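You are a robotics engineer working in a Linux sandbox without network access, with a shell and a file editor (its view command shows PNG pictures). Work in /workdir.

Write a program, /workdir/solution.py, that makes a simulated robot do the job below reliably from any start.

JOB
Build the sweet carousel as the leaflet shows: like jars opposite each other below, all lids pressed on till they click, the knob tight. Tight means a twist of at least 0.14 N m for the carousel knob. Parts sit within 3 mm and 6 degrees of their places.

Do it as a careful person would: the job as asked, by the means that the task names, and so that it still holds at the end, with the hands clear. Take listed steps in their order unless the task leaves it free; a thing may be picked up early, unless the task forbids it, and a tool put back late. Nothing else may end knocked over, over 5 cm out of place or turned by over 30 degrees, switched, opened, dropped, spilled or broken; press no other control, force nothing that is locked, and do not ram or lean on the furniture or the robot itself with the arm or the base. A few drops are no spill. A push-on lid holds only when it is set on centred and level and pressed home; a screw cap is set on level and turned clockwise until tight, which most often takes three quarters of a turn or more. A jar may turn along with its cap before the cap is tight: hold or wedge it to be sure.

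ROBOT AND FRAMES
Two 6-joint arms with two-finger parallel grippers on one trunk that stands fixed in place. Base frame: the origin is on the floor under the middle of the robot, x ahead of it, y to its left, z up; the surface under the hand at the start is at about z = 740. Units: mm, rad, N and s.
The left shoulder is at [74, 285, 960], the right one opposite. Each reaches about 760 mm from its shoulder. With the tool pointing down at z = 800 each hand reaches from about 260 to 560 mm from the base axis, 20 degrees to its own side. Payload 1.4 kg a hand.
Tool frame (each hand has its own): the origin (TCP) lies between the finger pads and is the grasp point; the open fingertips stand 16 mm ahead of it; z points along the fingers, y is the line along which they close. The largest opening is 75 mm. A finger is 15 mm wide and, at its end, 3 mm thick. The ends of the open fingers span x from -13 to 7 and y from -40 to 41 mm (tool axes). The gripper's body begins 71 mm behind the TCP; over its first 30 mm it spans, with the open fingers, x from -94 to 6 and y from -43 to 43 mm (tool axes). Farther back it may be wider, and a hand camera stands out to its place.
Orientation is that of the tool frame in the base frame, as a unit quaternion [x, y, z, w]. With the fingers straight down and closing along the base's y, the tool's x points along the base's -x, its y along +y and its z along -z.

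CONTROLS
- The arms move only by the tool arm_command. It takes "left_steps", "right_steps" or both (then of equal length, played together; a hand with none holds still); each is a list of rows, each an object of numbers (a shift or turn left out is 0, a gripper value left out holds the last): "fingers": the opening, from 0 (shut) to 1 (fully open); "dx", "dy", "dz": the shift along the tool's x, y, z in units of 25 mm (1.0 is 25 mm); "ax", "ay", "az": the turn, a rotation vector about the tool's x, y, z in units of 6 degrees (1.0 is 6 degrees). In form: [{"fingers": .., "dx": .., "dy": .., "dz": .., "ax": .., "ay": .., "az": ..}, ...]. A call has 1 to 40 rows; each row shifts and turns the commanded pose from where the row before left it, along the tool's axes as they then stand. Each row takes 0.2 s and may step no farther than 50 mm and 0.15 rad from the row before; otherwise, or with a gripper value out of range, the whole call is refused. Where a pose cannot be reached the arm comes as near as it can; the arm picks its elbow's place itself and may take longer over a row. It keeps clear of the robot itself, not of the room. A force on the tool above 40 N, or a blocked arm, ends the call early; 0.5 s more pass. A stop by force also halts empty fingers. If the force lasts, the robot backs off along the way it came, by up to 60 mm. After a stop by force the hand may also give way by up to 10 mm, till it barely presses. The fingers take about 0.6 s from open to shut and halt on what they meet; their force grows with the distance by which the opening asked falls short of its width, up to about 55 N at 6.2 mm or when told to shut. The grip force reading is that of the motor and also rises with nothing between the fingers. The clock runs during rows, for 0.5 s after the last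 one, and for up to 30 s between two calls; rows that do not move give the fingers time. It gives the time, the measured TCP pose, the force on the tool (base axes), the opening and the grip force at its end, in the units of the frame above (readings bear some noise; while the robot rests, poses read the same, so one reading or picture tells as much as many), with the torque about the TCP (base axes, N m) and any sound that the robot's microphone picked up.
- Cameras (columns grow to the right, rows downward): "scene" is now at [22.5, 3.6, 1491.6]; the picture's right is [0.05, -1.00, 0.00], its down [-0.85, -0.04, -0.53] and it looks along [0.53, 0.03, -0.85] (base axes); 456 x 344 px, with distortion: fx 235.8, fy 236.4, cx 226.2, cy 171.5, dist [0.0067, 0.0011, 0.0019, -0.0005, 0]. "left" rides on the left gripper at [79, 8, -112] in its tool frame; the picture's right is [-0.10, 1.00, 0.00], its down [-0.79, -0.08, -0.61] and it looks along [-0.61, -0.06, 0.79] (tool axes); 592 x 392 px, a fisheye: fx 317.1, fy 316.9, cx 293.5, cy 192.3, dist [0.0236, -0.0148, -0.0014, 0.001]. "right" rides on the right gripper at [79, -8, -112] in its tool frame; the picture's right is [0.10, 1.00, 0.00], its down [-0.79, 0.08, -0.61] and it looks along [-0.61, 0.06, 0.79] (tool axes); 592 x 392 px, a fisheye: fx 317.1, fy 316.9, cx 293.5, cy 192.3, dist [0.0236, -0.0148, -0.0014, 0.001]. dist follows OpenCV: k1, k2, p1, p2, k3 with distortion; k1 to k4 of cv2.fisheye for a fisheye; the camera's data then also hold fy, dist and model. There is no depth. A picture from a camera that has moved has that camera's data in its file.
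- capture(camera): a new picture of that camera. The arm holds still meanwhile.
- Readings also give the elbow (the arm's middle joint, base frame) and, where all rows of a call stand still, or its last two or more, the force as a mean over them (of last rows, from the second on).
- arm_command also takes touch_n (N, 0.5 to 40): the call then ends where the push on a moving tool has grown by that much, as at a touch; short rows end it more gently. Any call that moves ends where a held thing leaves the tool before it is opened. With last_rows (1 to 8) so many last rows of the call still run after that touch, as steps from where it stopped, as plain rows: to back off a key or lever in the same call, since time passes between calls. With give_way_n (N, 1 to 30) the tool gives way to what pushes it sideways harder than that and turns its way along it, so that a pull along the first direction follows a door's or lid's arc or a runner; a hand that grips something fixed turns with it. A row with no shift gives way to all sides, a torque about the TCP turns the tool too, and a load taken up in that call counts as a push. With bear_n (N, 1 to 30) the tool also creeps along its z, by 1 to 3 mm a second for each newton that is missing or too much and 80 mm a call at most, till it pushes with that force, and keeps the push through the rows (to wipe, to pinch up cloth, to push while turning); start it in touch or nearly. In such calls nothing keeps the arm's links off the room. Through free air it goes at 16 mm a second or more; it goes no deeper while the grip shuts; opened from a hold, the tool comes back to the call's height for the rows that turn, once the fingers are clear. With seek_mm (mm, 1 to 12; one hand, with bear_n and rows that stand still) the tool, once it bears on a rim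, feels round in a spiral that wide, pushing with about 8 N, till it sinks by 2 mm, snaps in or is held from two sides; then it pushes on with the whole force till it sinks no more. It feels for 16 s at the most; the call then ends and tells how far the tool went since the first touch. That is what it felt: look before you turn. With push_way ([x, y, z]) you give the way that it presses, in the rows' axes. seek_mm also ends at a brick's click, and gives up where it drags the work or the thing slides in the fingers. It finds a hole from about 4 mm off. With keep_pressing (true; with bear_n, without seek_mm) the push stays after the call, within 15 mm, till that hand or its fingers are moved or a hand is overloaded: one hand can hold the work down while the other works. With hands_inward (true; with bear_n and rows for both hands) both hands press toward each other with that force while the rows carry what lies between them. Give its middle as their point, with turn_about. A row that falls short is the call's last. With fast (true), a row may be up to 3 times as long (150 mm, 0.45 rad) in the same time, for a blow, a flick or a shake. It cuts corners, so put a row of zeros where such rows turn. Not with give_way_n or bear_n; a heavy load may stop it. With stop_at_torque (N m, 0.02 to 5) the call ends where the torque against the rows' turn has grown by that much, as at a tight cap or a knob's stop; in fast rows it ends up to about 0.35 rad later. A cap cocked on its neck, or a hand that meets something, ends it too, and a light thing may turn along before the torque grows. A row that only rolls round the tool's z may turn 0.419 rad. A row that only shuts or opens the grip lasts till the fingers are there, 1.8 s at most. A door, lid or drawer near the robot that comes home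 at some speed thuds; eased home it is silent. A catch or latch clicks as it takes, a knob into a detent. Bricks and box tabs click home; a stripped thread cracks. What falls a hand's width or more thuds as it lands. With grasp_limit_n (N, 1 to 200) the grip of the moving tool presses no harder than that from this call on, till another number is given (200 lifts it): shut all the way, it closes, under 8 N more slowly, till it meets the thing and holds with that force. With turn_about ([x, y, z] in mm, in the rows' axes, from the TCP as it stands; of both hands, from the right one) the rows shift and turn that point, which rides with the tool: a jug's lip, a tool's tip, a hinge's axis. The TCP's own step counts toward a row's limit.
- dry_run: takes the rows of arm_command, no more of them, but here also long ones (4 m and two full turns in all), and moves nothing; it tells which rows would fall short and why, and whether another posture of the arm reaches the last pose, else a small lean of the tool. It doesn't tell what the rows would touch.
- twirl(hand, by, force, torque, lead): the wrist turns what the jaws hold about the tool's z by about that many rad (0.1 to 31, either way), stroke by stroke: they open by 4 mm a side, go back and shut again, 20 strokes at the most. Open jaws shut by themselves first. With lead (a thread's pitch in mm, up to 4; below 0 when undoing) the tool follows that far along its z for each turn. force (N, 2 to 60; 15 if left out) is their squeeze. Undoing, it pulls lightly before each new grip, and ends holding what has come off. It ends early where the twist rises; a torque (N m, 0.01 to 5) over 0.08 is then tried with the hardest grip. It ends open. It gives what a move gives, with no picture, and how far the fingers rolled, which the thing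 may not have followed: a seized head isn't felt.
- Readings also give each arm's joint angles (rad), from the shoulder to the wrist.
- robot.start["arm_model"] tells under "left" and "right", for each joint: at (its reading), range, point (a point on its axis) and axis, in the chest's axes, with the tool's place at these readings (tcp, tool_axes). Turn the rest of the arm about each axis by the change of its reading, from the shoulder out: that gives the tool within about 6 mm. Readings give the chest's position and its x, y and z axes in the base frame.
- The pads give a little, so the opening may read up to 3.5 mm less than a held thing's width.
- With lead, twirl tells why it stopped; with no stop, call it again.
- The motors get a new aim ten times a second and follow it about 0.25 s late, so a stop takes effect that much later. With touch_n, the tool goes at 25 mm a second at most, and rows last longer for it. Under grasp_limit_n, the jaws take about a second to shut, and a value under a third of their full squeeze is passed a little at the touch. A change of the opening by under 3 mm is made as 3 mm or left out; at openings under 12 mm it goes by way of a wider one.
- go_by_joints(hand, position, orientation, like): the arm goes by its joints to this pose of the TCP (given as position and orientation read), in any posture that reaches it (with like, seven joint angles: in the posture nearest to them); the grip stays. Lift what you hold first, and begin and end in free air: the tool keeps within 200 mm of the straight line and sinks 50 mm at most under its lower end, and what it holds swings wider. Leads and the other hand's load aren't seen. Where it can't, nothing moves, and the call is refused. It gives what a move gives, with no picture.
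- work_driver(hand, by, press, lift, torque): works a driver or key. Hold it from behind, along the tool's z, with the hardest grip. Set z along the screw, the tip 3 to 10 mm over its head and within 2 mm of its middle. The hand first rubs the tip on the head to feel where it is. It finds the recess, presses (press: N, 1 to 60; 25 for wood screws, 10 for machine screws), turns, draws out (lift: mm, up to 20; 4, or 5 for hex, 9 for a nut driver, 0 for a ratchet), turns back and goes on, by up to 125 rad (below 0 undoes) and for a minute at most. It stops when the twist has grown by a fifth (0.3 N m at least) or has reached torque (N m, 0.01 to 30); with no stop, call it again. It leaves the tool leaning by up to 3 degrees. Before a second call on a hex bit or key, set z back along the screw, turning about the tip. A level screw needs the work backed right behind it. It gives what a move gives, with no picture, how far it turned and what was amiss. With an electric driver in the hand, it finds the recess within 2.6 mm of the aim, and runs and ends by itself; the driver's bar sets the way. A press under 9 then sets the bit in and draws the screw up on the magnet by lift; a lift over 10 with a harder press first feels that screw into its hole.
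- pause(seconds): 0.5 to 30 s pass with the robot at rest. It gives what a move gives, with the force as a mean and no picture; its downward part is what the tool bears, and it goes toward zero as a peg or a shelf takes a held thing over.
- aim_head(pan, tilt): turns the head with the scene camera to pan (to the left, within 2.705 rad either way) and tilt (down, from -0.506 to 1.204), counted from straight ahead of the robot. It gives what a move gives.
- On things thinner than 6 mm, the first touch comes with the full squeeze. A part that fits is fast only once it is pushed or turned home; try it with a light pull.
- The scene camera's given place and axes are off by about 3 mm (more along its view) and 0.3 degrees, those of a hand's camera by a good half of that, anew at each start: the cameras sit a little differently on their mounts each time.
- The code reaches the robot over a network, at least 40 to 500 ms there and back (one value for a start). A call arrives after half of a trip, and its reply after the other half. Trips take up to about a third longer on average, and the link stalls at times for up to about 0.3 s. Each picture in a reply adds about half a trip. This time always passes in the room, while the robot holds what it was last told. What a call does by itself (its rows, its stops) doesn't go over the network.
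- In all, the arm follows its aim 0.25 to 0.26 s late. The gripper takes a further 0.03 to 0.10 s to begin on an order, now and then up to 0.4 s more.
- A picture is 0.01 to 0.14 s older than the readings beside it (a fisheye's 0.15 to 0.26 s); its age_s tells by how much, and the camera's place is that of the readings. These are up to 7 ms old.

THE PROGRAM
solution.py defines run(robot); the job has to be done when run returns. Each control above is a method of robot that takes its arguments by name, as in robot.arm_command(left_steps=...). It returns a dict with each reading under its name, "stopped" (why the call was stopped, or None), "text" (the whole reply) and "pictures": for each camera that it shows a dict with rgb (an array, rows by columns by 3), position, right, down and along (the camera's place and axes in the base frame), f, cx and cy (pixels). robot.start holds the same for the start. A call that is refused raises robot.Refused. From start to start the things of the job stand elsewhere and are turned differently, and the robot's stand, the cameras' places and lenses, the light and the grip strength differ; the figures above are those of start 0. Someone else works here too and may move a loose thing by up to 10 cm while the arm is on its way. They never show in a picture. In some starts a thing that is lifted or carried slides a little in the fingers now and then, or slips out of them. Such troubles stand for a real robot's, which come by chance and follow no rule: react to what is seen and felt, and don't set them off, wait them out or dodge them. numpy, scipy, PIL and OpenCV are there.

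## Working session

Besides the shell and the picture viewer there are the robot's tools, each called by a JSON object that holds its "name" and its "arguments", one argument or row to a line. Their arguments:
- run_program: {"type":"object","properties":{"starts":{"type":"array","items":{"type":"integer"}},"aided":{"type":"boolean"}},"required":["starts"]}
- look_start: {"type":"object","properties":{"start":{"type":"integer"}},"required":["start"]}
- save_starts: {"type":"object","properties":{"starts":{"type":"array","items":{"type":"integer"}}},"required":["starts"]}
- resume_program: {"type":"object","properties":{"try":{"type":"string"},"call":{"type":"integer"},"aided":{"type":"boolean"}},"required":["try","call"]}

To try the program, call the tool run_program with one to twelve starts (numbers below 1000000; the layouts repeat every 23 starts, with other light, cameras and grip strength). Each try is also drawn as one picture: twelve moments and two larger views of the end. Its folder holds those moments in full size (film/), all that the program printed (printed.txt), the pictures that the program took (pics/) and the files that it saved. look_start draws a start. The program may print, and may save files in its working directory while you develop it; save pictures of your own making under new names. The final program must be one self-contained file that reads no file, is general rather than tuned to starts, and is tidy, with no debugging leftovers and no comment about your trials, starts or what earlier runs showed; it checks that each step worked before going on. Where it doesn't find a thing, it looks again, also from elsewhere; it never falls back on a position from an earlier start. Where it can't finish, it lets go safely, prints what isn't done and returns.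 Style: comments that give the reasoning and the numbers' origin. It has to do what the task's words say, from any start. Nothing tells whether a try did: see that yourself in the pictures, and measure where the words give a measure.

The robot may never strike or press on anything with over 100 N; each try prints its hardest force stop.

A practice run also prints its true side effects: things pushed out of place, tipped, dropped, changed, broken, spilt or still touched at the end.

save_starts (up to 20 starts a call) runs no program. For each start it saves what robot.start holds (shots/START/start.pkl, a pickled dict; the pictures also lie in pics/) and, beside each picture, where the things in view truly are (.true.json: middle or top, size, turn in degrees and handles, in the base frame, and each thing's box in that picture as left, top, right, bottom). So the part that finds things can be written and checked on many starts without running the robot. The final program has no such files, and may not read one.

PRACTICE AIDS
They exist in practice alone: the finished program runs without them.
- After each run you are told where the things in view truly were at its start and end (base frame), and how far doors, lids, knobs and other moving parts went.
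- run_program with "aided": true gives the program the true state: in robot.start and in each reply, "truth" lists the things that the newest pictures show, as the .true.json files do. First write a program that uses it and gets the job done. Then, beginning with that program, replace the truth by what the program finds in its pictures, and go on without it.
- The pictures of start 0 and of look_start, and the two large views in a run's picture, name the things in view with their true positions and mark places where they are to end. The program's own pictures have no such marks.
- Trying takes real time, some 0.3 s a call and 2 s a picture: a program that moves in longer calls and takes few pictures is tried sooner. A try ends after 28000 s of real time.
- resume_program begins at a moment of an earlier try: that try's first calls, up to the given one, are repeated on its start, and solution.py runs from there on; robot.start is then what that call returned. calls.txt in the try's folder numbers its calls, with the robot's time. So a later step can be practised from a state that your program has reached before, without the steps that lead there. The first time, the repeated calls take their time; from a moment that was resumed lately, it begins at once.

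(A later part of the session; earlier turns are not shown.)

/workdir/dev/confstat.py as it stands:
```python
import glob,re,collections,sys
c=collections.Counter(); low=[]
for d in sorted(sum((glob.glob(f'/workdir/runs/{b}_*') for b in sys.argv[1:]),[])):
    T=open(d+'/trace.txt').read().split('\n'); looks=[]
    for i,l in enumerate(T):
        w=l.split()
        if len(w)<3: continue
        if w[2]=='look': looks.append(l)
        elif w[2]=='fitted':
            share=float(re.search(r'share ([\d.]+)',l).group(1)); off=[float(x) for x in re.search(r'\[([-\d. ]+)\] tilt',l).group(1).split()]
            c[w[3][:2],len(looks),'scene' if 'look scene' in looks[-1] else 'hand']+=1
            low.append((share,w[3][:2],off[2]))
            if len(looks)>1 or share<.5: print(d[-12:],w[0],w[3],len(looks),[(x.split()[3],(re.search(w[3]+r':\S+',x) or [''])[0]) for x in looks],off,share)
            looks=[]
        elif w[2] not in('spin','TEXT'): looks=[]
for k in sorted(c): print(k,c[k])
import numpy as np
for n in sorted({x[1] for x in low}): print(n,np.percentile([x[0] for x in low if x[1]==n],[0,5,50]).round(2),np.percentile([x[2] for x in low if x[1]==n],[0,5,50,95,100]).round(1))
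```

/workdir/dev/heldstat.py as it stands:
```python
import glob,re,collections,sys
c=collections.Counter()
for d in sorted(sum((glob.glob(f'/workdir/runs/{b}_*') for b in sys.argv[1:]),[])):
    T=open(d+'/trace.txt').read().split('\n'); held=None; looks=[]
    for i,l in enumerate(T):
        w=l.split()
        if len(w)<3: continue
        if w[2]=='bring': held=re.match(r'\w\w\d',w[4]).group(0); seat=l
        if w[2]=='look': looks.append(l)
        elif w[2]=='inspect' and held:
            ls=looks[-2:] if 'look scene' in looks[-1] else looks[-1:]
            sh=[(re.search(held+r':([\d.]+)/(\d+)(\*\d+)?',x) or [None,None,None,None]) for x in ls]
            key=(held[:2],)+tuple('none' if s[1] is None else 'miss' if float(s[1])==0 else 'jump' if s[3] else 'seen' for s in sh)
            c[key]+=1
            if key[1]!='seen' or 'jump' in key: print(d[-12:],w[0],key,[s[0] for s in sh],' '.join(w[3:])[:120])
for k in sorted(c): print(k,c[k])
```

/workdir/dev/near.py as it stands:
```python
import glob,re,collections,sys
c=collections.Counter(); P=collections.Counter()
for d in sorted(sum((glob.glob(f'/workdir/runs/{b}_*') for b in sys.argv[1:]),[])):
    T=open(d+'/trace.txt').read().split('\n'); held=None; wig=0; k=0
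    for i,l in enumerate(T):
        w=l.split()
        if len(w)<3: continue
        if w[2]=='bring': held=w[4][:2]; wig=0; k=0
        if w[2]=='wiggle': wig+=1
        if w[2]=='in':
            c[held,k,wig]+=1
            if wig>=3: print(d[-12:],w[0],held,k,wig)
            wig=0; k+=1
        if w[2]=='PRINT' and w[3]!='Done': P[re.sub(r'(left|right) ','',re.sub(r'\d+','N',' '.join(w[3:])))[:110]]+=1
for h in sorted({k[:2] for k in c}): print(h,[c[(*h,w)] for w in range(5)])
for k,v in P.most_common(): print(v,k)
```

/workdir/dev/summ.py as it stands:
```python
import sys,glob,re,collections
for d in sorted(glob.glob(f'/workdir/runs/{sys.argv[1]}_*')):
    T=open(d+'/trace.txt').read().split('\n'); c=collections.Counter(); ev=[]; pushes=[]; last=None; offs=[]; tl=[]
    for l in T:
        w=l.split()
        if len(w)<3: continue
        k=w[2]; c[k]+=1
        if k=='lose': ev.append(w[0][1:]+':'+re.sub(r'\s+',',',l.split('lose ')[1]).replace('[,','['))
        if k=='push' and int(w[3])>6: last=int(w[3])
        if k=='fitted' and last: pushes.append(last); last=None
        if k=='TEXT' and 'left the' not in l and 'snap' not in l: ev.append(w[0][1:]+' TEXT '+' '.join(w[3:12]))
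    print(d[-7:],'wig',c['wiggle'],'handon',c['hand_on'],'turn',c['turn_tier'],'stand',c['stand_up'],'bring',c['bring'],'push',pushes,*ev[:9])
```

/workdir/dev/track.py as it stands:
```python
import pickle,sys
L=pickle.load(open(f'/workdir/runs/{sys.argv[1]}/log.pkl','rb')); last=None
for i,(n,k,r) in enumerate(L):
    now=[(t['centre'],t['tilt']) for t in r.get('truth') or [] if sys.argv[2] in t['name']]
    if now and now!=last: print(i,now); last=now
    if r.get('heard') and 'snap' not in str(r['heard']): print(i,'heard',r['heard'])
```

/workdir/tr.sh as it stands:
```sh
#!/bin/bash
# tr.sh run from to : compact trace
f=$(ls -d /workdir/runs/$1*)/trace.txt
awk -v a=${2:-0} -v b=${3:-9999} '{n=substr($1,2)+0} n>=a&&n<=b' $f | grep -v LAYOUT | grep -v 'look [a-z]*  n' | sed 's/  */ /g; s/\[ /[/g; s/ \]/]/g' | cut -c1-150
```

```bash
cd /workdir; python dev/summ.py 055; python dev/near.py 055; python dev/heldstat.py 055 | grep start; python dev/confstat.py 055 | grep start | grep -v " ww0 2 \| lt0 [12] " | cut -c1-200
```

```text
tart117 wig 1 handon 2 turn 5 stand 0 bring 22 push [17, 21, 21, 17, 17, 17, 17]
tart118 wig 0 handon 0 turn 6 stand 0 bring 20 push [17, 20, 17, 17, 17, 17, 17] 17:ss0[-52,491,740] 157:gj0[481,-361,797]
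tart119 wig 6 handon 1 turn 4 stand 0 bring 20 push [17, 17, 17, 17, 17, 17, 17] 52 TEXT heard: thud
tart120 wig 1 handon 1 turn 9 stand 0 bring 20 push [21, 17, 17, 17, 17, 17, 17]
tart121 wig 2 handon 0 turn 11 stand 0 bring 20 push [17, 17, 21, 17, 17, 17, 17] 461:mj1[522,-131,799]
tart122 wig 7 handon 2 turn 7 stand 0 bring 21 push [21, 17, 17, 21, 17, 17, 17] 39:mj1[592,289,740]
tart123 wig 1 handon 1 turn 5 stand 0 bring 20 push [17, 21, 20, 17, 17, 17, 17]
tart124 wig 7 handon 0 turn 7 stand 0 bring 19 push [17, 17, 17, 17, 17, 17, 17]
tart125 wig 2 handon 1 turn 6 stand 0 bring 20 push [17, 17, 17, 21, 17, 17, 17] 8:mj0[606,-414,740]
tart126 wig 0 handon 2 turn 8 stand 0 bring 21 push [17, 21, 17, 21, 17, 17, 17]
tart127 wig 3 handon 2 turn 7 stand 0 bring 21 push [21, 17, 17, 17, 17, 17, 17]
start99 wig 0 handon 2 turn 7 stand 1 bring 21 push [17, 17, 17, 17, 17, 17, 17] 17:mj2[596,324,740] 39:ww0[296,139,740] 43:mj2[288,-52,763] 91:mj2[260,-55,763]
055_start119 [50 ww 1 4
('bl', 0) [34, 2, 0, 0, 0]
('gj', 0) [24, 0, 0, 0, 0]
('kk', 0) [12, 0, 0, 0, 0]
('lj', 0) [24, 0, 0, 0, 0]
('lt', 0) [12, 0, 0, 0, 0]
('lt', 1) [9, 2, 1, 0, 0]
('mj', 0) [36, 0, 0, 0, 0]
('ss', 0) [12, 0, 0, 0, 0]
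('ss', 1) [10, 2, 0, 0, 0]
('st', 0) [12, 0, 0, 0, 0]
('st', 1) [12, 0, 0, 0, 0]
('wl', 0) [42, 6, 0, 0, 0]
('ww', 0) [9, 3, 0, 0, 0]
('ww', 1) [4, 5, 2, 0, 1]
12 end
2 Trying again, as the arm was stopped: stopped in row N (hand): the held thing the tool; the commanded pose is 
055_start127 [360 ss0 2 [('left', ''), ('left', '')] [0.4, -0.5, 0.1] 0.97
```

{"name": "run_program", "arguments": {
  "starts": [128,130,131,132,133,134,135,136,137,138,139,140],
  "aided": true
}}

```text
start 128: the program ran to its end; ended at 1598 s after 610 calls; force stops 0; side effects: none; picture: runs/056_start128/film.png
truly, at the start (base frame, mm): carousel foot middle [495.0, 209.0, 850.0], turned -90.0 degrees; nylon washer middle [387.0, 142.0, 744.0], turned -174.0 degrees; large carousel tier middle [466.0, 567.0, 755.0], turned -102.0 degrees; lemon drop jar middle [541.0, 85.0, 774.0], turned -95.0 degrees; grape drop jar middle [313.0, -109.0, 774.0], turned -2.0 degrees; lemon drop jar middle [611.0, -296.0, 774.0], turned 56.0 degrees; grape drop jar middle [443.0, -217.0, 774.0], turned -58.0 degrees; small carousel tier middle [325.0, 368.0, 770.0], turned -90.0 degrees; mint drop jar middle [466.0, 55.0, 768.0], turned -92.0 degrees; mint drop jar middle [396.0, 66.0, 768.0], turned 173.0 degrees; mint drop jar middle [527.0, -201.0, 768.0], turned -23.0 degrees; spindle sleeve middle [346.0, 207.0, 777.0], turned -12.0 degrees; large jar lid middle [573.0, -98.0, 747.0], turned -97.0 degrees; large jar lid middle [481.0, -34.0, 747.0], turned 44.0 degrees; large jar lid middle [397.0, -80.0, 747.0], turned -154.0 degrees; large jar lid middle [496.0, -121.0, 747.0], turned -16.0 degrees
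truly, at the end (base frame, mm): large carousel tier middle [496.0, 209.0, 798.0], turned 133.0 degrees; grape drop jar middle [493.0, 146.0, 820.0], turned 77.0 degrees; lemon drop jar middle [432.0, 212.0, 820.0], turned 115.0 degrees; grape drop jar middle [498.0, 272.0, 820.0], turned -31.0 degrees; small carousel tier middle [495.0, 208.0, 918.0], turned 174.0 degrees; mint drop jar middle [478.0, 159.0, 919.0], turned 174.0 degrees; mint drop jar middle [463.0, 249.0, 919.0], turned 92.0 degrees; mint drop jar middle [547.0, 216.0, 919.0], turned -177.0 degrees; large jar lid middle [498.0, 272.0, 853.0], turned -175.0 degrees; large jar lid middle [493.0, 146.0, 854.0], turned 4.0 degrees; large jar lid middle [431.0, 212.0, 853.0], turned -11.0 degrees; small jar lid middle [547.0, 216.0, 947.0], turned 137.0 degrees; small jar lid middle [463.0, 249.0, 946.0], turned -11.0 degrees; small jar lid middle [478.0, 159.0, 947.0], turned -72.0 degrees; carousel knob middle [495.0, 209.0, 965.0], turned -21.0 degrees
610 1598s end

start 130: the program ran to its end; ended at 1357 s after 463 calls; force stops 0; side effects: none; picture: runs/056_start130/film.png
truly, at the start (base frame, mm): carousel foot middle [601.0, 144.0, 850.0], turned -94.0 degrees; nylon washer middle [365.0, -63.0, 744.0], turned 138.0 degrees; large carousel tier middle [487.0, 540.0, 755.0], turned -72.0 degrees; lemon drop jar middle [590.0, 273.0, 774.0], turned 5.0 degrees; grape drop jar middle [557.0, -46.0, 774.0], turned 11.0 degrees; lemon drop jar middle [650.0, -94.0, 774.0], turned -15.0 degrees; grape drop jar middle [618.0, -172.0, 774.0], turned -90.0 degrees; small carousel tier middle [416.0, 307.0, 770.0], turned -92.0 degrees; mint drop jar middle [411.0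, 39.0, 768.0], turned 131.0 degrees; mint drop jar middle [407.0, -138.0, 768.0], turned 161.0 degrees; mint drop jar middle [578.0, -312.0, 768.0], turned -99.0 degrees; spindle sleeve middle [547.0, 361.0, 777.0], turned 9.0 degrees; large jar lid middle [471.0, 139.0, 747.0], turned 0.0 degrees; large jar lid middle [330.0, 147.0, 747.0], turned -165.0 degrees; large jar lid middle [473.0, -65.0, 747.0], turned 13.0 degrees; large jar lid middle [638.0, 17.0, 747.0], turned -137.0 degrees
truly, at the end (base frame, mm): carousel foot middle [601.0, 144.0, 850.0], turned -94.0 degrees; large carousel tier middle [601.0, 143.0, 798.0], turned 153.0 degrees; lemon drop jar middle [661.0, 162.0, 820.0], turned -51.0 degrees; grape drop jar middle [582.0, 204.0, 820.0], turned 0.0 degrees; lemon drop jar middle [540.0, 125.0, 820.0], turned -29.0 degrees; grape drop jar middle [620.0, 82.0, 820.0], turned -60.0 degrees; small carousel tier middle [416.0, 307.0, 770.0], turned -92.0 degrees; mint drop jar middle [411.0, 39.0, 768.0], turned 131.0 degrees; mint drop jar middle [407.0, -138.0, 768.0], turned 161.0 degrees; mint drop jar middle [578.0, -312.0, 768.0], turned -99.0 degrees; spindle sleeve middle [582.0, 364.0, 750.0], turned 92.0 degrees; large jar lid middle [471.0, 139.0, 747.0], turned 0.0 degrees; large jar lid middle [330.0, 147.0, 747.0], turned -165.0 degrees; large jar lid middle [473.0, -65.0, 747.0], turned 13.0 degrees; large jar lid middle [571.0, 342.0, 758.0], turned -105.0 degrees; small jar lid middle [537.0, -141.0, 747.0], turned -131.0 degrees
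213 510s Trying again, as can't find the white lid.
255 656s Trying again, as can't find the white lid.
300 788s Trying again, as can't find the white lid.
378 1100s Trying again, as can't find the white lid.
420 1229s Trying again, as can't find the white lid.
462 1352s GIVING UP can't find the white lid
463 1357s end

start 131: the program ran to its end; ended at 1411 s after 606 calls; force stops 0; side effects: none; picture: runs/056_start131/film.png
truly, at the start (base frame, mm): carousel foot middle [522.0, 182.0, 850.0], turned -90.0 degrees; nylon washer middle [376.0, 509.0, 744.0], turned 20.0 degrees; large carousel tier middle [522.0, 530.0, 755.0], turned -95.0 degrees; lemon drop jar middle [522.0, 366.0, 774.0], turned 18.0 degrees; grape drop jar middle [613.0, -80.0, 774.0], turned 168.0 degrees; lemon drop jar middle [326.0, -154.0, 774.0], turned -90.0 degrees; grape drop jar middle [596.0, -180.0, 774.0], turned -77.0 degrees; small carousel tier middle [353.0, 369.0, 770.0], turned -91.0 degrees; mint drop jar middle [316.0, 101.0, 768.0], turned -122.0 degrees; mint drop jar middle [696.0, 175.0, 768.0], turned 17.0 degrees; mint drop jar middle [517.0, -271.0, 768.0], turned 41.0 degrees; spindle sleeve middle [313.0, 191.0, 777.0], turned 46.0 degrees; large jar lid middle [530.0, 17.0, 747.0], turned 178.0 degrees; large jar lid middle [414.0, -278.0, 747.0], turned -7.0 degrees; large jar lid middle [418.0, -12.0, 747.0], turned 155.0 degrees; large jar lid middle [450.0, -123.0, 747.0], turned -49.0 degrees
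truly, at the end (base frame, mm): large carousel tier middle [523.0, 181.0, 798.0], turned -143.0 degrees; lemon drop jar middle [460.0, 191.0, 820.0], turned 29.0 degrees; grape drop jar middle [532.0, 245.0, 820.0], turned -174.0 degrees; grape drop jar middle [514.0, 119.0, 820.0], turned 6.0 degrees; small carousel tier middle [523.0, 181.0, 918.0], turned -63.0 degrees; mint drop jar middle [508.0, 131.0, 919.0], turned -53.0 degrees; mint drop jar middle [488.0, 221.0, 919.0], turned -82.0 degrees; mint drop jar middle [574.0, 192.0, 919.0], turned -144.0 degrees; large jar lid middle [532.0, 245.0, 853.0], turned -91.0 degrees; large jar lid middle [460.0, 191.0, 853.0], turned -84.0 degrees; large jar lid middle [513.0, 119.0, 854.0], turned 69.0 degrees; small jar lid middle [487.0, 222.0, 946.0], turned -23.0 degrees; small jar lid middle [508.0, 131.0, 948.0], turned 32.0 degrees; small jar lid middle [573.0, 192.0, 947.0], turned -149.0 degrees; carousel knob middle [522.0, 182.0, 965.0], turned -105.0 degrees
606 1411s end

start 132: the program ran to its end; ended at 1653 s after 611 calls; force stops 0; side effects: none; picture: runs/056_start132/film.png
truly, at the start (base frame, mm): carousel foot middle [536.0, 136.0, 850.0], turned -100.0 degrees; nylon washer middle [375.0, 76.0, 744.0], turned -91.0 degrees; large carousel tier middle [419.0, 526.0, 755.0], turned 0.0 degrees; lemon drop jar middle [369.0, -14.0, 774.0], turned 65.0 degrees; grape drop jar middle [607.0, -42.0, 774.0], turned 11.0 degrees; lemon drop jar middle [578.0, -133.0, 774.0], turned 146.0 degrees; grape drop jar middle [606.0, -215.0, 774.0], turned -93.0 degrees; small carousel tier middle [383.0, 328.0, 770.0], turned -90.0 degrees; mint drop jar middle [515.0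, -13.0, 768.0], turned -97.0 degrees; mint drop jar middle [463.0, -144.0, 768.0], turned -119.0 degrees; mint drop jar middle [584.0, -338.0, 768.0], turned 106.0 degrees; spindle sleeve middle [604.0, 323.0, 777.0], turned -162.0 degrees; large jar lid middle [536.0, 341.0, 747.0], turned 99.0 degrees; large jar lid middle [444.0, 2.0, 747.0], turned 86.0 degrees; large jar lid middle [429.0, -252.0, 747.0], turned 40.0 degrees; large jar lid middle [412.0, 134.0, 747.0], turned 1.0 degrees
truly, at the end (base frame, mm): large carousel tier middle [537.0, 136.0, 798.0], turned -154.0 degrees; lemon drop jar middle [558.0, 195.0, 820.0], turned 23.0 degrees; grape drop jar middle [478.0, 157.0, 820.0], turned 23.0 degrees; lemon drop jar middle [515.0, 77.0, 820.0], turned -124.0 degrees; small carousel tier middle [537.0, 136.0, 918.0], turned -29.0 degrees; mint drop jar middle [487.0, 149.0, 919.0], turned -29.0 degrees; mint drop jar middle [573.0, 174.0, 919.0], turned 132.0 degrees; mint drop jar middle [553.0, 86.0, 919.0], turned -67.0 degrees; large jar lid middle [478.0, 157.0, 853.0], turned -171.0 degrees; large jar lid middle [515.0, 77.0, 853.0], turned -171.0 degrees; small jar lid middle [487.0, 149.0, 946.0], turned 67.0 degrees; small jar lid middle [553.0, 86.0, 947.0], turned -64.0 degrees; small jar lid middle [573.0, 174.0, 946.0], turned 37.0 degrees; carousel knob middle [536.0, 136.0, 965.0], turned -67.0 degrees
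465 1268s Trying again, as the left arm was stopped: stopped in row 7 (left hand): the held thing left the tool; the commanded pose is now the measured one.
611 1653s end

start 133: the program ran to its end; ended at 1376 s after 582 calls; force stops 0; side effects: none; picture: runs/056_start133/film.png
truly, at the start (base frame, mm): carousel foot middle [565.0, -8.0, 850.0], turned -84.0 degrees; nylon washer middle [423.0, -4.0, 744.0], turned 145.0 degrees; large carousel tier middle [562.0, 342.0, 755.0], turned -83.0 degrees; lemon drop jar middle [539.0, -145.0, 774.0], turned -125.0 degrees; grape drop jar middle [548.0, -324.0, 774.0], turned 70.0 degrees; lemon drop jar middle [652.0, -337.0, 774.0], turned -70.0 degrees; grape drop jar middle [600.0, -502.0, 774.0], turned -51.0 degrees; small carousel tier middle [425.0, 168.0, 770.0], turned -90.0 degrees; mint drop jar middle [521.0, -230.0, 768.0], turned 8.0 degrees; mint drop jar middle [368.0, -150.0, 768.0], turned 82.0 degrees; mint drop jar middle [478.0, -466.0, 768.0], turned -132.0 degrees; spindle sleeve middle [610.0, 120.0, 777.0], turned -99.0 degrees; large jar lid middle [391.0, -80.0, 747.0], turned -1.0 degrees; large jar lid middle [667.0, -240.0, 747.0], turned -20.0 degrees; large jar lid middle [346.0, -227.0, 747.0], turned 169.0 degrees; large jar lid middle [419.0, -362.0, 747.0], turned -94.0 degrees
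truly, at the end (base frame, mm): carousel foot middle [565.0, -8.0, 850.0], turned -84.0 degrees; large carousel tier middle [565.0, -8.0, 798.0], turned -106.0 degrees; lemon drop jar middle [534.0, 47.0, 820.0], turned 164.0 degrees; grape drop jar middle [510.0, -40.0, 820.0], turned 66.0 degrees; lemon drop jar middle [597.0, -64.0, 820.0], turned 10.0 degrees; grape drop jar middle [621.0, 24.0, 821.0], turned -164.0 degrees; small carousel tier middle [565.0, -8.0, 918.0], turned -103.0 degrees; mint drop jar middle [521.0, -38.0, 919.0], turned 100.0 degrees; mint drop jar middle [564.0, 44.0, 919.0], turned 159.0 degrees; mint drop jar middle [612.0, -32.0, 919.0], turned 96.0 degrees; spindle sleeve middle [565.0, -8.0, 850.0], turned -114.0 degrees; large jar lid middle [534.0, 47.0, 853.0], turned -70.0 degrees; large jar lid middle [510.0, -40.0, 853.0], turned 167.0 degrees; large jar lid middle [621.0, 24.0, 854.0], turned 128.0 degrees; small jar lid middle [564.0, 44.0, 947.0], turned -104.0 degrees; small jar lid middle [521.0, -38.0, 946.0], turned 110.0 degrees
582 1376s end

start 134: the program ran to its end; ended at 1539 s after 625 calls; force stops 0; side effects: none; picture: runs/056_start134/film.png
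truly, at the start (base frame, mm): carousel foot middle [521.0, 181.0, 850.0], turned -83.0 degrees; nylon washer middle [593.0, 386.0, 744.0], turned -177.0 degrees; large carousel tier middle [479.0, 572.0, 755.0], turned -91.0 degrees; lemon drop jar middle [609.0, 51.0, 774.0], turned -85.0 degrees; grape drop jar middle [603.0, -67.0, 774.0], turned -98.0 degrees; lemon drop jar middle [620.0, -159.0, 774.0], turned 23.0 degrees; grape drop jar middle [605.0, -292.0, 774.0], turned -22.0 degrees; small carousel tier middle [375.0, 368.0, 770.0], turned -90.0 degrees; mint drop jar middle [462.0, 46.0, 768.0], turned -134.0 degrees; mint drop jar middle [316.0, -123.0, 768.0], turned 19.0 degrees; mint drop jar middle [516.0, -99.0, 768.0], turned 30.0 degrees; spindle sleeve middle [636.0, 190.0, 777.0], turned 113.0 degrees; large jar lid middle [308.0, -232.0, 747.0], turned 36.0 degrees; large jar lid middle [381.0, 26.0, 747.0], turned 138.0 degrees; large jar lid middle [417.0, -269.0, 747.0], turned 165.0 degrees; large jar lid middle [423.0, -192.0, 747.0], turned -165.0 degrees
truly, at the end (base frame, mm): large carousel tier middle [521.0, 180.0, 798.0], turned -141.0 degrees; lemon drop jar middle [527.0, 243.0, 820.0], turned -93.0 degrees; lemon drop jar middle [514.0, 117.0, 820.0], turned 112.0 degrees; grape drop jar middle [458.0, 187.0, 820.0], turned 55.0 degrees; small carousel tier middle [521.0, 180.0, 918.0], turned -33.0 degrees; mint drop jar middle [562.0, 214.0, 919.0], turned 31.0 degrees; mint drop jar middle [471.0, 198.0, 919.0], turned -57.0 degrees; mint drop jar middle [532.0, 129.0, 919.0], turned 101.0 degrees; large jar lid middle [527.0, 243.0, 853.0], turned -98.0 degrees; large jar lid middle [458.0, 187.0, 853.0], turned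 -59.0 degrees; large jar lid middle [514.0, 117.0, 855.0], turned -25.0 degrees; small jar lid middle [532.0, 130.0, 948.0], turned -149.0 degrees; small jar lid middle [561.0, 214.0, 947.0], turned 153.0 degrees; small jar lid middle [471.0, 198.0, 946.0], turned 32.0 degrees; carousel knob middle [521.0, 180.0, 965.0], turned -78.0 degrees
625 1539s end

start 135: the program ran to its end; ended at 1471 s after 601 calls; force stops 0; side effects: none; picture: runs/056_start135/film.png
truly, at the start (base frame, mm): carousel foot middle [524.0, 93.0, 850.0], turned -92.0 degrees; nylon washer middle [399.0, 57.0, 744.0], turned 48.0 degrees; large carousel tier middle [555.0, 431.0, 755.0], turned -95.0 degrees; lemon drop jar middle [622.0, -36.0, 774.0], turned -107.0 degrees; grape drop jar middle [641.0, -137.0, 774.0], turned -92.0 degrees; lemon drop jar middle [612.0, -218.0, 774.0], turned -77.0 degrees; grape drop jar middle [470.0, -42.0, 774.0], turned 42.0 degrees; small carousel tier middle [425.0, 268.0, 770.0], turned -90.0 degrees; mint drop jar middle [382.0, 125.0, 768.0], turned -153.0 degrees; mint drop jar middle [562.0, -311.0, 768.0], turned 102.0 degrees; mint drop jar middle [445.0, -326.0, 768.0], turned -168.0 degrees; spindle sleeve middle [603.0, 207.0, 777.0], turned -148.0 degrees; large jar lid middle [450.0, -204.0, 747.0], turned -139.0 degrees; large jar lid middle [365.0, -106.0, 747.0], turned -65.0 degrees; large jar lid middle [535.0, -176.0, 747.0], turned -13.0 degrees; large jar lid middle [516.0, -387.0, 747.0], turned -103.0 degrees
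truly, at the end (base frame, mm): large carousel tier middle [524.0, 92.0, 798.0], turned -179.0 degrees; lemon drop jar middle [569.0, 137.0, 820.0], turned 114.0 degrees; grape drop jar middle [478.0, 138.0, 820.0], turned -68.0 degrees; lemon drop jar middle [479.0, 46.0, 820.0], turned -24.0 degrees; small carousel tier middle [524.0, 92.0, 918.0], turned -35.0 degrees; mint drop jar middle [476.0, 111.0, 919.0], turned -75.0 degrees; mint drop jar middle [565.0, 126.0, 919.0], turned 17.0 degrees; mint drop jar middle [535.0, 40.0, 919.0], turned 1.0 degrees; large jar lid middle [479.0, 46.0, 853.0], turned -124.0 degrees; large jar lid middle [478.0, 138.0, 853.0], turned -90.0 degrees; small jar lid middle [535.0, 40.0, 946.0], turned 5.0 degrees; small jar lid middle [565.0, 126.0, 947.0], turned 59.0 degrees; small jar lid middle [476.0, 111.0, 946.0], turned 165.0 degrees; carousel knob middle [524.0, 92.0, 965.0], turned 98.0 degrees
601 1471s end

start 136: the program ran to its end; ended at 1616 s after 599 calls; force stops 0; side effects: none; picture: runs/056_start136/film.png
truly, at the start (base frame, mm): carousel foot middle [507.0, 82.0, 850.0], turned -94.0 degrees; nylon washer middle [474.0, 229.0, 744.0], turned -171.0 degrees; large carousel tier middle [488.0, 362.0, 755.0], turned -90.0 degrees; lemon drop jar middle [554.0, -92.0, 774.0], turned -99.0 degrees; grape drop jar middle [285.0, -389.0, 774.0], turned -163.0 degrees; lemon drop jar middle [453.0, -172.0, 774.0], turned -81.0 degrees; grape drop jar middle [526.0, -377.0, 774.0], turned 149.0 degrees; small carousel tier middle [317.0, 176.0, 770.0], turned -95.0 degrees; mint drop jar middle [473.0, -37.0, 768.0], turned -93.0 degrees; mint drop jar middle [550.0, -199.0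, 768.0], turned 141.0 degrees; mint drop jar middle [240.0, -87.0, 768.0], turned -144.0 degrees; spindle sleeve middle [266.0, 343.0, 777.0], turned 85.0 degrees; large jar lid middle [438.0, -314.0, 747.0], turned -75.0 degrees; large jar lid middle [242.0, 10.0, 747.0], turned 71.0 degrees; large jar lid middle [363.0, -203.0, 747.0], turned 21.0 degrees; large jar lid middle [334.0, -291.0, 747.0], turned 6.0 degrees
truly, at the end (base frame, mm): carousel foot middle [507.0, 82.0, 850.0], turned -94.0 degrees; large carousel tier middle [508.0, 82.0, 798.0], turned -103.0 degrees; lemon drop jar middle [542.0, 29.0, 820.0], turned -53.0 degrees; grape drop jar middle [562.0, 116.0, 820.0], turned 108.0 degrees; lemon drop jar middle [476.0, 137.0, 820.0], turned -40.0 degrees; grape drop jar middle [454.0, 50.0, 820.0], turned -141.0 degrees; small carousel tier middle [508.0, 82.0, 918.0], turned 30.0 degrees; mint drop jar middle [496.0, 133.0, 919.0], turned -175.0 degrees; mint drop jar middle [559.0, 70.0, 919.0], turned -17.0 degrees; mint drop jar middle [472.0, 45.0, 919.0], turned 13.0 degrees; spindle sleeve middle [508.0, 82.0, 850.0], turned -34.0 degrees; large jar lid middle [562.0, 116.0, 853.0], turned 134.0 degrees; large jar lid middle [476.0, 137.0, 853.0], turned -104.0 degrees; large jar lid middle [454.0, 50.0, 853.0], turned 14.0 degrees; small jar lid middle [472.0, 45.0, 946.0], turned -114.0 degrees; small jar lid middle [559.0, 70.0, 946.0], turned -125.0 degrees
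599 1615s end

start 137: the program ran to its end; ended at 1369 s after 599 calls; force stops 0; side effects: none; picture: runs/056_start137/film.png
truly, at the start (base frame, mm): carousel foot middle [463.0, 184.0, 850.0], turned -89.0 degrees; nylon washer middle [336.0, 187.0, 744.0], turned 2.0 degrees; large carousel tier middle [393.0, 620.0, 755.0], turned 89.0 degrees; lemon drop jar middle [510.0, 48.0, 774.0], turned -95.0 degrees; grape drop jar middle [542.0, -183.0, 774.0], turned 160.0 degrees; lemon drop jar middle [547.0, -87.0, 774.0], turned 4.0 degrees; grape drop jar middle [423.0, 61.0, 774.0], turned -91.0 degrees; small carousel tier middle [402.0, 379.0, 770.0], turned -104.0 degrees; mint drop jar middle [445.0, -34.0, 768.0], turned 6.0 degrees; mint drop jar middle [598.0, -304.0, 768.0], turned -89.0 degrees; mint drop jar middle [286.0, -25.0, 768.0], turned 94.0 degrees; spindle sleeve middle [350.0, 237.0, 777.0], turned -124.0 degrees; large jar lid middle [256.0, 223.0, 747.0], turned -88.0 degrees; large jar lid middle [366.0, -34.0, 747.0], turned -108.0 degrees; large jar lid middle [425.0, -140.0, 747.0], turned 32.0 degrees; large jar lid middle [306.0, -263.0, 747.0], turned -147.0 degrees
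truly, at the end (base frame, mm): large carousel tier middle [463.0, 184.0, 798.0], turned 31.0 degrees; grape drop jar middle [448.0, 121.0, 820.0], turned -164.0 degrees; lemon drop jar middle [402.0, 200.0, 820.0], turned -5.0 degrees; grape drop jar middle [478.0, 247.0, 820.0], turned 133.0 degrees; small carousel tier middle [463.0, 184.0, 918.0], turned 95.0 degrees; mint drop jar middle [496.0, 226.0, 919.0], turned -67.0 degrees; mint drop jar middle [411.0, 194.0, 919.0], turned -120.0 degrees; mint drop jar middle [482.0, 136.0, 919.0], turned -96.0 degrees; large jar lid middle [478.0, 247.0, 854.0], turned -125.0 degrees; large jar lid middle [448.0, 121.0, 853.0], turned 16.0 degrees; large jar lid middle [402.0, 200.0, 853.0], turned -43.0 degrees; small jar lid middle [496.0, 226.0, 947.0], turned 167.0 degrees; small jar lid middle [482.0, 136.0, 946.0], turned -86.0 degrees; small jar lid middle [411.0, 194.0, 946.0], turned -72.0 degrees; carousel knob middle [463.0, 184.0, 965.0], turned 120.0 degrees
599 1369s end

start 138: the program ran to its end; ended at 1442 s after 578 calls; force stops 0; side effects: none; picture: runs/056_start138/film.png
truly, at the start (base frame, mm): carousel foot middle [530.0, -7.0, 850.0], turned -87.0 degrees; nylon washer middle [340.0, 21.0, 744.0], turned 62.0 degrees; large carousel tier middle [510.0, 402.0, 755.0], turned -21.0 degrees; lemon drop jar middle [576.0, 141.0, 774.0], turned -69.0 degrees; grape drop jar middle [609.0, -131.0, 774.0], turned -95.0 degrees; lemon drop jar middle [499.0, -400.0, 774.0], turned -90.0 degrees; grape drop jar middle [559.0, -501.0, 774.0], turned 8.0 degrees; small carousel tier middle [363.0, 173.0, 770.0], turned -90.0 degrees; mint drop jar middle [589.0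, -389.0, 768.0], turned -18.0 degrees; mint drop jar middle [530.0, -186.0, 768.0], turned 95.0 degrees; mint drop jar middle [350.0, -338.0, 768.0], turned 18.0 degrees; spindle sleeve middle [310.0, -91.0, 777.0], turned 125.0 degrees; large jar lid middle [397.0, -143.0, 747.0], turned -179.0 degrees; large jar lid middle [512.0, -280.0, 747.0], turned -71.0 degrees; large jar lid middle [425.0, -243.0, 747.0], turned 22.0 degrees; large jar lid middle [354.0, -422.0, 747.0], turned 66.0 degrees
truly, at the end (base frame, mm): carousel foot middle [530.0, -7.0, 850.0], turned -87.0 degrees; large carousel tier middle [531.0, -7.0, 798.0], turned -11.0 degrees; lemon drop jar middle [478.0, -43.0, 820.0], turned -20.0 degrees; grape drop jar middle [496.0, 45.0, 820.0], turned 133.0 degrees; lemon drop jar middle [585.0, 29.0, 821.0], turned 160.0 degrees; grape drop jar middle [567.0, -61.0, 820.0], turned -171.0 degrees; small carousel tier middle [531.0, -7.0, 918.0], turned -97.0 degrees; mint drop jar middle [491.0, -40.0, 919.0], turned 89.0 degrees; mint drop jar middle [524.0, 46.0, 920.0], turned 153.0 degrees; mint drop jar middle [580.0, -25.0, 919.0], turned -113.0 degrees; spindle sleeve middle [531.0, -7.0, 850.0], turned 76.0 degrees; large jar lid middle [585.0, 28.0, 854.0], turned 177.0 degrees; large jar lid middle [496.0, 45.0, 854.0], turned -2.0 degrees; large jar lid middle [478.0, -43.0, 853.0], turned 83.0 degrees; small jar lid middle [524.0, 46.0, 947.0], turned 112.0 degrees; small jar lid middle [580.0, -25.0, 948.0], turned -164.0 degrees
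578 1442s end

start 139: the program ran to its end; ended at 839 s after 309 calls; force stops 0; side effects: none; picture: runs/056_start139/film.png
truly, at the start (base frame, mm): carousel foot middle [455.0, 7.0, 850.0], turned -95.0 degrees; nylon washer middle [295.0, -109.0, 744.0], turned -68.0 degrees; large carousel tier middle [393.0, 415.0, 755.0], turned 43.0 degrees; lemon drop jar middle [468.0, -126.0, 774.0], turned -102.0 degrees; grape drop jar middle [508.0, -234.0, 774.0], turned -65.0 degrees; lemon drop jar middle [474.0, -326.0, 774.0], turned -92.0 degrees; grape drop jar middle [503.0, -420.0, 774.0], turned -88.0 degrees; small carousel tier middle [260.0, 171.0, 770.0], turned -89.0 degrees; mint drop jar middle [359.0, -117.0, 768.0], turned 169.0 degrees; mint drop jar middle [332.0, -476.0, 768.0], turned -106.0 degrees; mint drop jar middle [395.0, -242.0, 768.0], turned -63.0 degrees; spindle sleeve middle [437.0, 209.0, 777.0], turned -53.0 degrees; large jar lid middle [293.0, -211.0, 747.0], turned -4.0 degrees; large jar lid middle [277.0, 17.0, 747.0], turned 21.0 degrees; large jar lid middle [386.0, -349.0, 747.0], turned 34.0 degrees; large jar lid middle [225.0, -294.0, 747.0], turned -180.0 degrees
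truly, at the end (base frame, mm): carousel foot middle [455.0, 7.0, 850.0], turned -95.0 degrees; large carousel tier middle [456.0, 7.0, 798.0], turned 0.0 degrees; lemon drop jar middle [502.0, 52.0, 821.0], turned 84.0 degrees; grape drop jar middle [411.0, 53.0, 820.0], turned 10.0 degrees; lemon drop jar middle [410.0, -38.0, 820.0], turned -40.0 degrees; grape drop jar middle [500.0, -39.0, 820.0], turned 104.0 degrees; small carousel tier middle [260.0, 171.0, 770.0], turned -89.0 degrees; mint drop jar middle [359.0, -117.0, 768.0], turned 169.0 degrees; mint drop jar middle [332.0, -476.0, 768.0], turned -106.0 degrees; mint drop jar middle [395.0, -242.0, 768.0], turned -63.0 degrees; spindle sleeve middle [429.0, 245.0, 750.0], turned -12.0 degrees; large jar lid middle [411.0, 53.0, 853.0], turned -56.0 degrees; large jar lid middle [499.0, -39.0, 854.0], turned -135.0 degrees; large jar lid middle [501.0, 51.0, 854.0], turned -55.0 degrees; large jar lid middle [410.0, -38.0, 853.0], turned 52.0 degrees; small jar lid middle [224.0, -58.0, 747.0], turned -131.0 degrees
280 730s Trying again, as the left arm was stopped: stopped in row 7 (left hand): the held thing left the tool; the commanded pose is now the measured one.
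289 761s Trying again, as no arm can pick the fallen sleeve up.
289 761s Trying again, as no arm can pick the fallen sleeve up.
289 761s Trying again, as no arm can pick the fallen sleeve up.
308 831s Trying again, as no arm can pick the fallen sleeve up.
308 831s Trying again, as no arm can pick the fallen sleeve up.
308 831s GIVING UP no arm can pick the fallen sleeve up
309 839s end

start 140: the program ran to its end; ended at 1408 s after 582 calls; force stops 0; side effects: none; picture: runs/056_start140/film.png
truly, at the start (base frame, mm): carousel foot middle [398.0, 98.0, 850.0], turned -91.0 degrees; nylon washer middle [515.0, 207.0, 744.0], turned 112.0 degrees; large carousel tier middle [390.0, 435.0, 755.0], turned -87.0 degrees; lemon drop jar middle [507.0, -40.0, 774.0], turned -126.0 degrees; grape drop jar middle [448.0, -137.0, 774.0], turned -86.0 degrees; lemon drop jar middle [333.0, -33.0, 774.0], turned 157.0 degrees; grape drop jar middle [469.0, -364.0, 774.0], turned -11.0 degrees; small carousel tier middle [275.0, 268.0, 770.0], turned -90.0 degrees; mint drop jar middle [300.0, -362.0, 768.0], turned 17.0 degrees; mint drop jar middle [353.0, -131.0, 768.0], turned -177.0 degrees; mint drop jar middle [424.0, -250.0, 768.0], turned 121.0 degrees; spindle sleeve middle [426.0, 240.0, 777.0], turned -176.0 degrees; large jar lid middle [271.0, 92.0, 747.0], turned -35.0 degrees; large jar lid middle [251.0, -234.0, 747.0], turned -151.0 degrees; large jar lid middle [506.0, -275.0, 747.0], turned 57.0 degrees; large jar lid middle [332.0, -236.0, 747.0], turned -129.0 degrees
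truly, at the end (base frame, mm): large carousel tier middle [399.0, 99.0, 798.0], turned 177.0 degrees; lemon drop jar middle [356.0, 146.0, 820.0], turned -90.0 degrees; grape drop jar middle [351.0, 57.0, 820.0], turned -93.0 degrees; grape drop jar middle [447.0, 142.0, 820.0], turned -139.0 degrees; small carousel tier middle [399.0, 98.0, 918.0], turned 27.0 degrees; mint drop jar middle [389.0, 149.0, 919.0], turned -44.0 degrees; mint drop jar middle [360.0, 63.0, 919.0], turned -154.0 degrees; mint drop jar middle [449.0, 80.0, 919.0], turned -64.0 degrees; large jar lid middle [351.0, 57.0, 853.0], turned -170.0 degrees; large jar lid middle [356.0, 146.0, 853.0], turned 70.0 degrees; small jar lid middle [449.0, 80.0, 947.0], turned -77.0 degrees; small jar lid middle [361.0, 63.0, 948.0], turned 151.0 degrees; small jar lid middle [389.0, 149.0, 946.0], turned -178.0 degrees; carousel knob middle [398.0, 98.0, 965.0], turned 57.0 degrees
582 1408s end
```

```bash
cd /workdir; python dev/summ.py 056 | cut -c1-220; for r in runs/056_*; do echo -n "$(grep -c snap $r/trace.txt) "; done; echo; grep LAYOUT runs/056_start130/trace.txt; ./tr.sh 056_start130 0 215 | grep -v " in \| lower \| inspect\| fitted\| spin\|wiggle" | head -70; python dev/track.py 056_start130 sleeve | head -20
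```

```text
tart128 wig 3 handon 0 turn 8 stand 0 bring 19 push [21, 17, 21, 17, 17, 17, 17]
tart130 wig 1 handon 1 turn 1 stand 0 bring 7 push [] 97:wl3[571,351,740] 175:wl3[575,348,740] 202:wl3[707,-156,740] 210:ss0[356,-467,740] 213:wl3[721,-66,740] 214:ss0[206,-187,740] 217:wl3[578,348,740] 242:ss0[393,-156,
tart131 wig 4 handon 1 turn 8 stand 0 bring 20 push [17, 17, 17, 17, 17, 17, 17]
tart132 wig 1 handon 0 turn 8 stand 0 bring 20 push [17, 17, 17, 17, 17, 17, 17] 466:mj2[456,-132,796]
tart133 wig 2 handon 0 turn 6 stand 0 bring 20 push [17, 17, 17, 17, 17, 17, 17]
tart134 wig 1 handon 1 turn 9 stand 0 bring 20 push [17, 17, 17, 17, 17, 17, 17] 8:mj2[563,-112,740]
tart135 wig 5 handon 1 turn 7 stand 0 bring 20 push [17, 17, 17, 17, 17, 17, 17]
tart136 wig 3 handon 0 turn 4 stand 0 bring 19 push [17, 17, 17, 17, 17, 17, 17] 16:mj2[592,-221,740] 43:ff0[512,76,740]
tart137 wig 4 handon 0 turn 8 stand 0 bring 22 push [17, 17, 17, 17, 17, 17, 17] 229:wl0[264,227,740] 234:wl0[264,227,740]
tart138 wig 4 handon 0 turn 6 stand 0 bring 19 push [17, 19, 17, 17, 17, 17, 17]
tart139 wig 1 handon 0 turn 3 stand 6 bring 11 push [21, 21, 21, 21] 281:ss0[427,211,796] 285:ss0[594,-326,740] 290:st0[260,172,740] 290:bl0[223,-57,740] 290:bl1[300,-276,740] 290:bl2[443,-494,740] 290:mj0[328,-476,740] 
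tart140 wig 2 handon 2 turn 5 stand 0 bring 21 push [17, 21, 17, 17, 17, 17, 17] 6:lt0[397,429,740]
7 0 7 7 7 7 7 7 7 7 4 7 
[16 53s] LAYOUT [('large tier', [483.0, 541.0]), ('small tier', [412.0, 308.0]), ('foot', [597.0, 145.0]), ('blue lid', [531.0, -142.0]), ('blue lid', [329.0, -148.0]), ('blue lid', [454.0, -265.0]), ('grape jar', [554.0, -45.0]), ('grape jar', [612.0, -174.0]), ('lemon jar', [586.0, 274.0]), ('lemon jar', [647.0, -93.0]), ('mint jar', [569.0, -316.0]), ('mint jar', [407.0, 40.0]), ('white lid', [326.0, 148.0]), ('white lid', [467.0, 140.0]), ('white lid', [470.0, -64.0]), ('white lid', [634.0, 18.0]), ('washer', [361.0, -63.0]), ('sleeve', [387.0, -451.0]), ('mint jar', [403.0, -137.0]), ('knob', [478.0, 1.0])]
[4 10s] look scene lt0:0.8/0*999 st0:0.8/0*999 ff0:1.0/0*999 bl0:1.0/0*999 bl1:1.0/0*999 bl2:1.0/0*999 gj0:0.9/0*999 gj1:0.8/0*999 lj0:0.9/0*999 lj1:0
[6 24s] look left mj2:1.0/0*999 kk0:0.9/0*999 n 16
[8 27s] look left ss0:0.0/0 n 16
[16 53s] look right bl2:1.0/7*6 lj1:1.0/10 mj0:1.0/3*7 ss0:0.5/4 n 6
[16 53s] CHECKPOINT 0
[16 53s] hand_on wl3[634 18 740] left 44 left 38 ()
[16 53s] bring left wl3[634 18 740] 44 seat[550 351 740]
[19 68s] look left mj0:1.0/11 n 9
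[21 74s] look left ff0:0.5/1 n 4
[22 76s] reach left miss [-0.3 1.6 1.5] hd -7 down 44 q3 0.94 err[-3.7 0.9 0.5] t0
[26 87s] look left ff0:0.6/2 wl3:0.7/5 n 5
[30 94s] bring left ww0[361 -63 740] 50 seat[597 145 775]
[32 103s] look left ss0:0.5/0 n 13
[34 106s] look left ss0:0.0/0 n 9
[35 108s] reach left miss [-0.3 -0.7 -0.5] hd -0 down 50 q3 2.17 err[-4.4 0.7 0.] t0
[39 118s] look left ww0:0.9/1 n 3
[41 120s] look left ww0:0.9/0 n 4
[42 120s] look scene ss0:0.7/0*42 n 18
[57 146s] look left wl3:0.0/2 n 8
[57 146s] PRINT Done the washer
[57 146s] CHECKPOINT 1
[57 146s] bring left lt0[484 542 740] 56 seat[597 145 783]
[59 154s] look left wl3:0.0/0 n 3
[61 157s] look left wl3:0.0/0 n 1
[62 159s] reach left miss [-1.2 1.2 -2.] hd 0 down 56 q3 2.18 err[-3.4 1.7 0.] t0
[66 170s] look left lt0:0.9/0 n 1
[67 170s] look scene lt0:0.9/0 ss0:0.5/0 n 19
[69 172s] look left lt0:1.0/0 n 2
[70 172s] look scene lt0:0.9/0 ss0:0.6/0 n 19
[76 184s] look left lt0:0.6/0 n 5
[76 184s] PRINT Done the large tier
[76 184s] CHECKPOINT 2
[76 184s] bring left gj0[553 -44 740] 38 seat[535 128 786]
[78 194s] look left lt0:1.0/9 ss0:0.0/0 n 11
[81 198s] reach left miss [-0.2 -1.8 -0.6] hd -7 down 38 q3 1.07 err[-3.9 1.9 0.5] t0
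[85 207s] look left gj0:1.0/1 wl3:0.0/1 n 9
[87 209s] look left ff0:0.6/0 gj0:1.0/0 wl3:0.0/2 n 10
[97 223s] lose wl3[571 351 740]
[97 223s] look left wl3:0.0/2! n 10
[97 223s] bring right lj1[646 -92 740] 53 seat[609 83 787]
[102 242s] look right lj1:1.0/9 n 3
[103 245s] reach right miss [-1.5 0.5 -0.1] hd -41 down 53 q3 1.00 err[-3.7 2. 0.5] t0
[107 254s] look right lj1:1.0/6 n 5
[109 256s] look right lj1:1.0/0 n 5
[119 271s] bring left lj0[585 275 740] 44 seat[584 209 789]
[122 290s] look left wl1:0.6/1 ss0:0.0/0 n 15
[124 293s] look left wl1:0.6/0 ss0:0.0/0 n 12
[125 296s] reach left miss [-1.1 0.7 -0.7] hd -65 down 44 q3 1.12 err[-4.6 1.7 0.5] t0
[129 303s] look left lj0:1.0/1 n 11
[131 305s] look left ff0:0.5/0 lj0:1.0/0 n 11
[141 320s] look left ff0:0.6/0 ss0:0.0/0 n 14
[141 320s] turn_tier lt0[597 146 783] -152
[144 329s] reach left miss [0.4 -2. 0.8] hd 16 down 56 q3 2.05 err[-4.9 1.6 -0.2] t3
[146 335s] push 0 [-5.4 -2.3 -2.2] [-3. -0.6 1.]
[149 338s] look left ss0:0.0/0 n 13
[149 338s] bring right gj1[613 -171 740] 53 seat[615 85 789]
[155 360s] reach right miss [0.8 -1.1 1.2] hd -0 down 53 q3 1.71 err[-4.7 1.4 0.5] t0
[159 368s] look right gj1:1.0/0 n 6
[161 370s] look right gj1:1.0/0 n 5
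[171 386s] PRINT Done the large jars
[171 386s] CHECKPOINT 3
[172 386s] look scene ss0:0.5/0 n 15
[175 402s] lose wl3[575 348 740]
[175 402s] look left wl3:0.0/0! n 7
[181 415s] look scene ss0:0.5/0 n 17
[189 436s] look left ss0:0.0/6 n 10
[198 466s] look right ss0:0.0/0 n 4
[200 472s] look right wl3:0.6/0*520 n 12
[202 478s] lose wl3[707 -156 740]
[202 478s] look right wl3:0.0/4! n 3
0 [([547.0, 361.0, 777.0], 0)]
25 [([566.0, 362.0, 750.0], 90)]
27 [([576.0, 365.0, 750.0], 90)]
28 [([583.0, 367.0, 750.0], 90)]
29 [([582.0, 364.0, 750.0], 90)]
```

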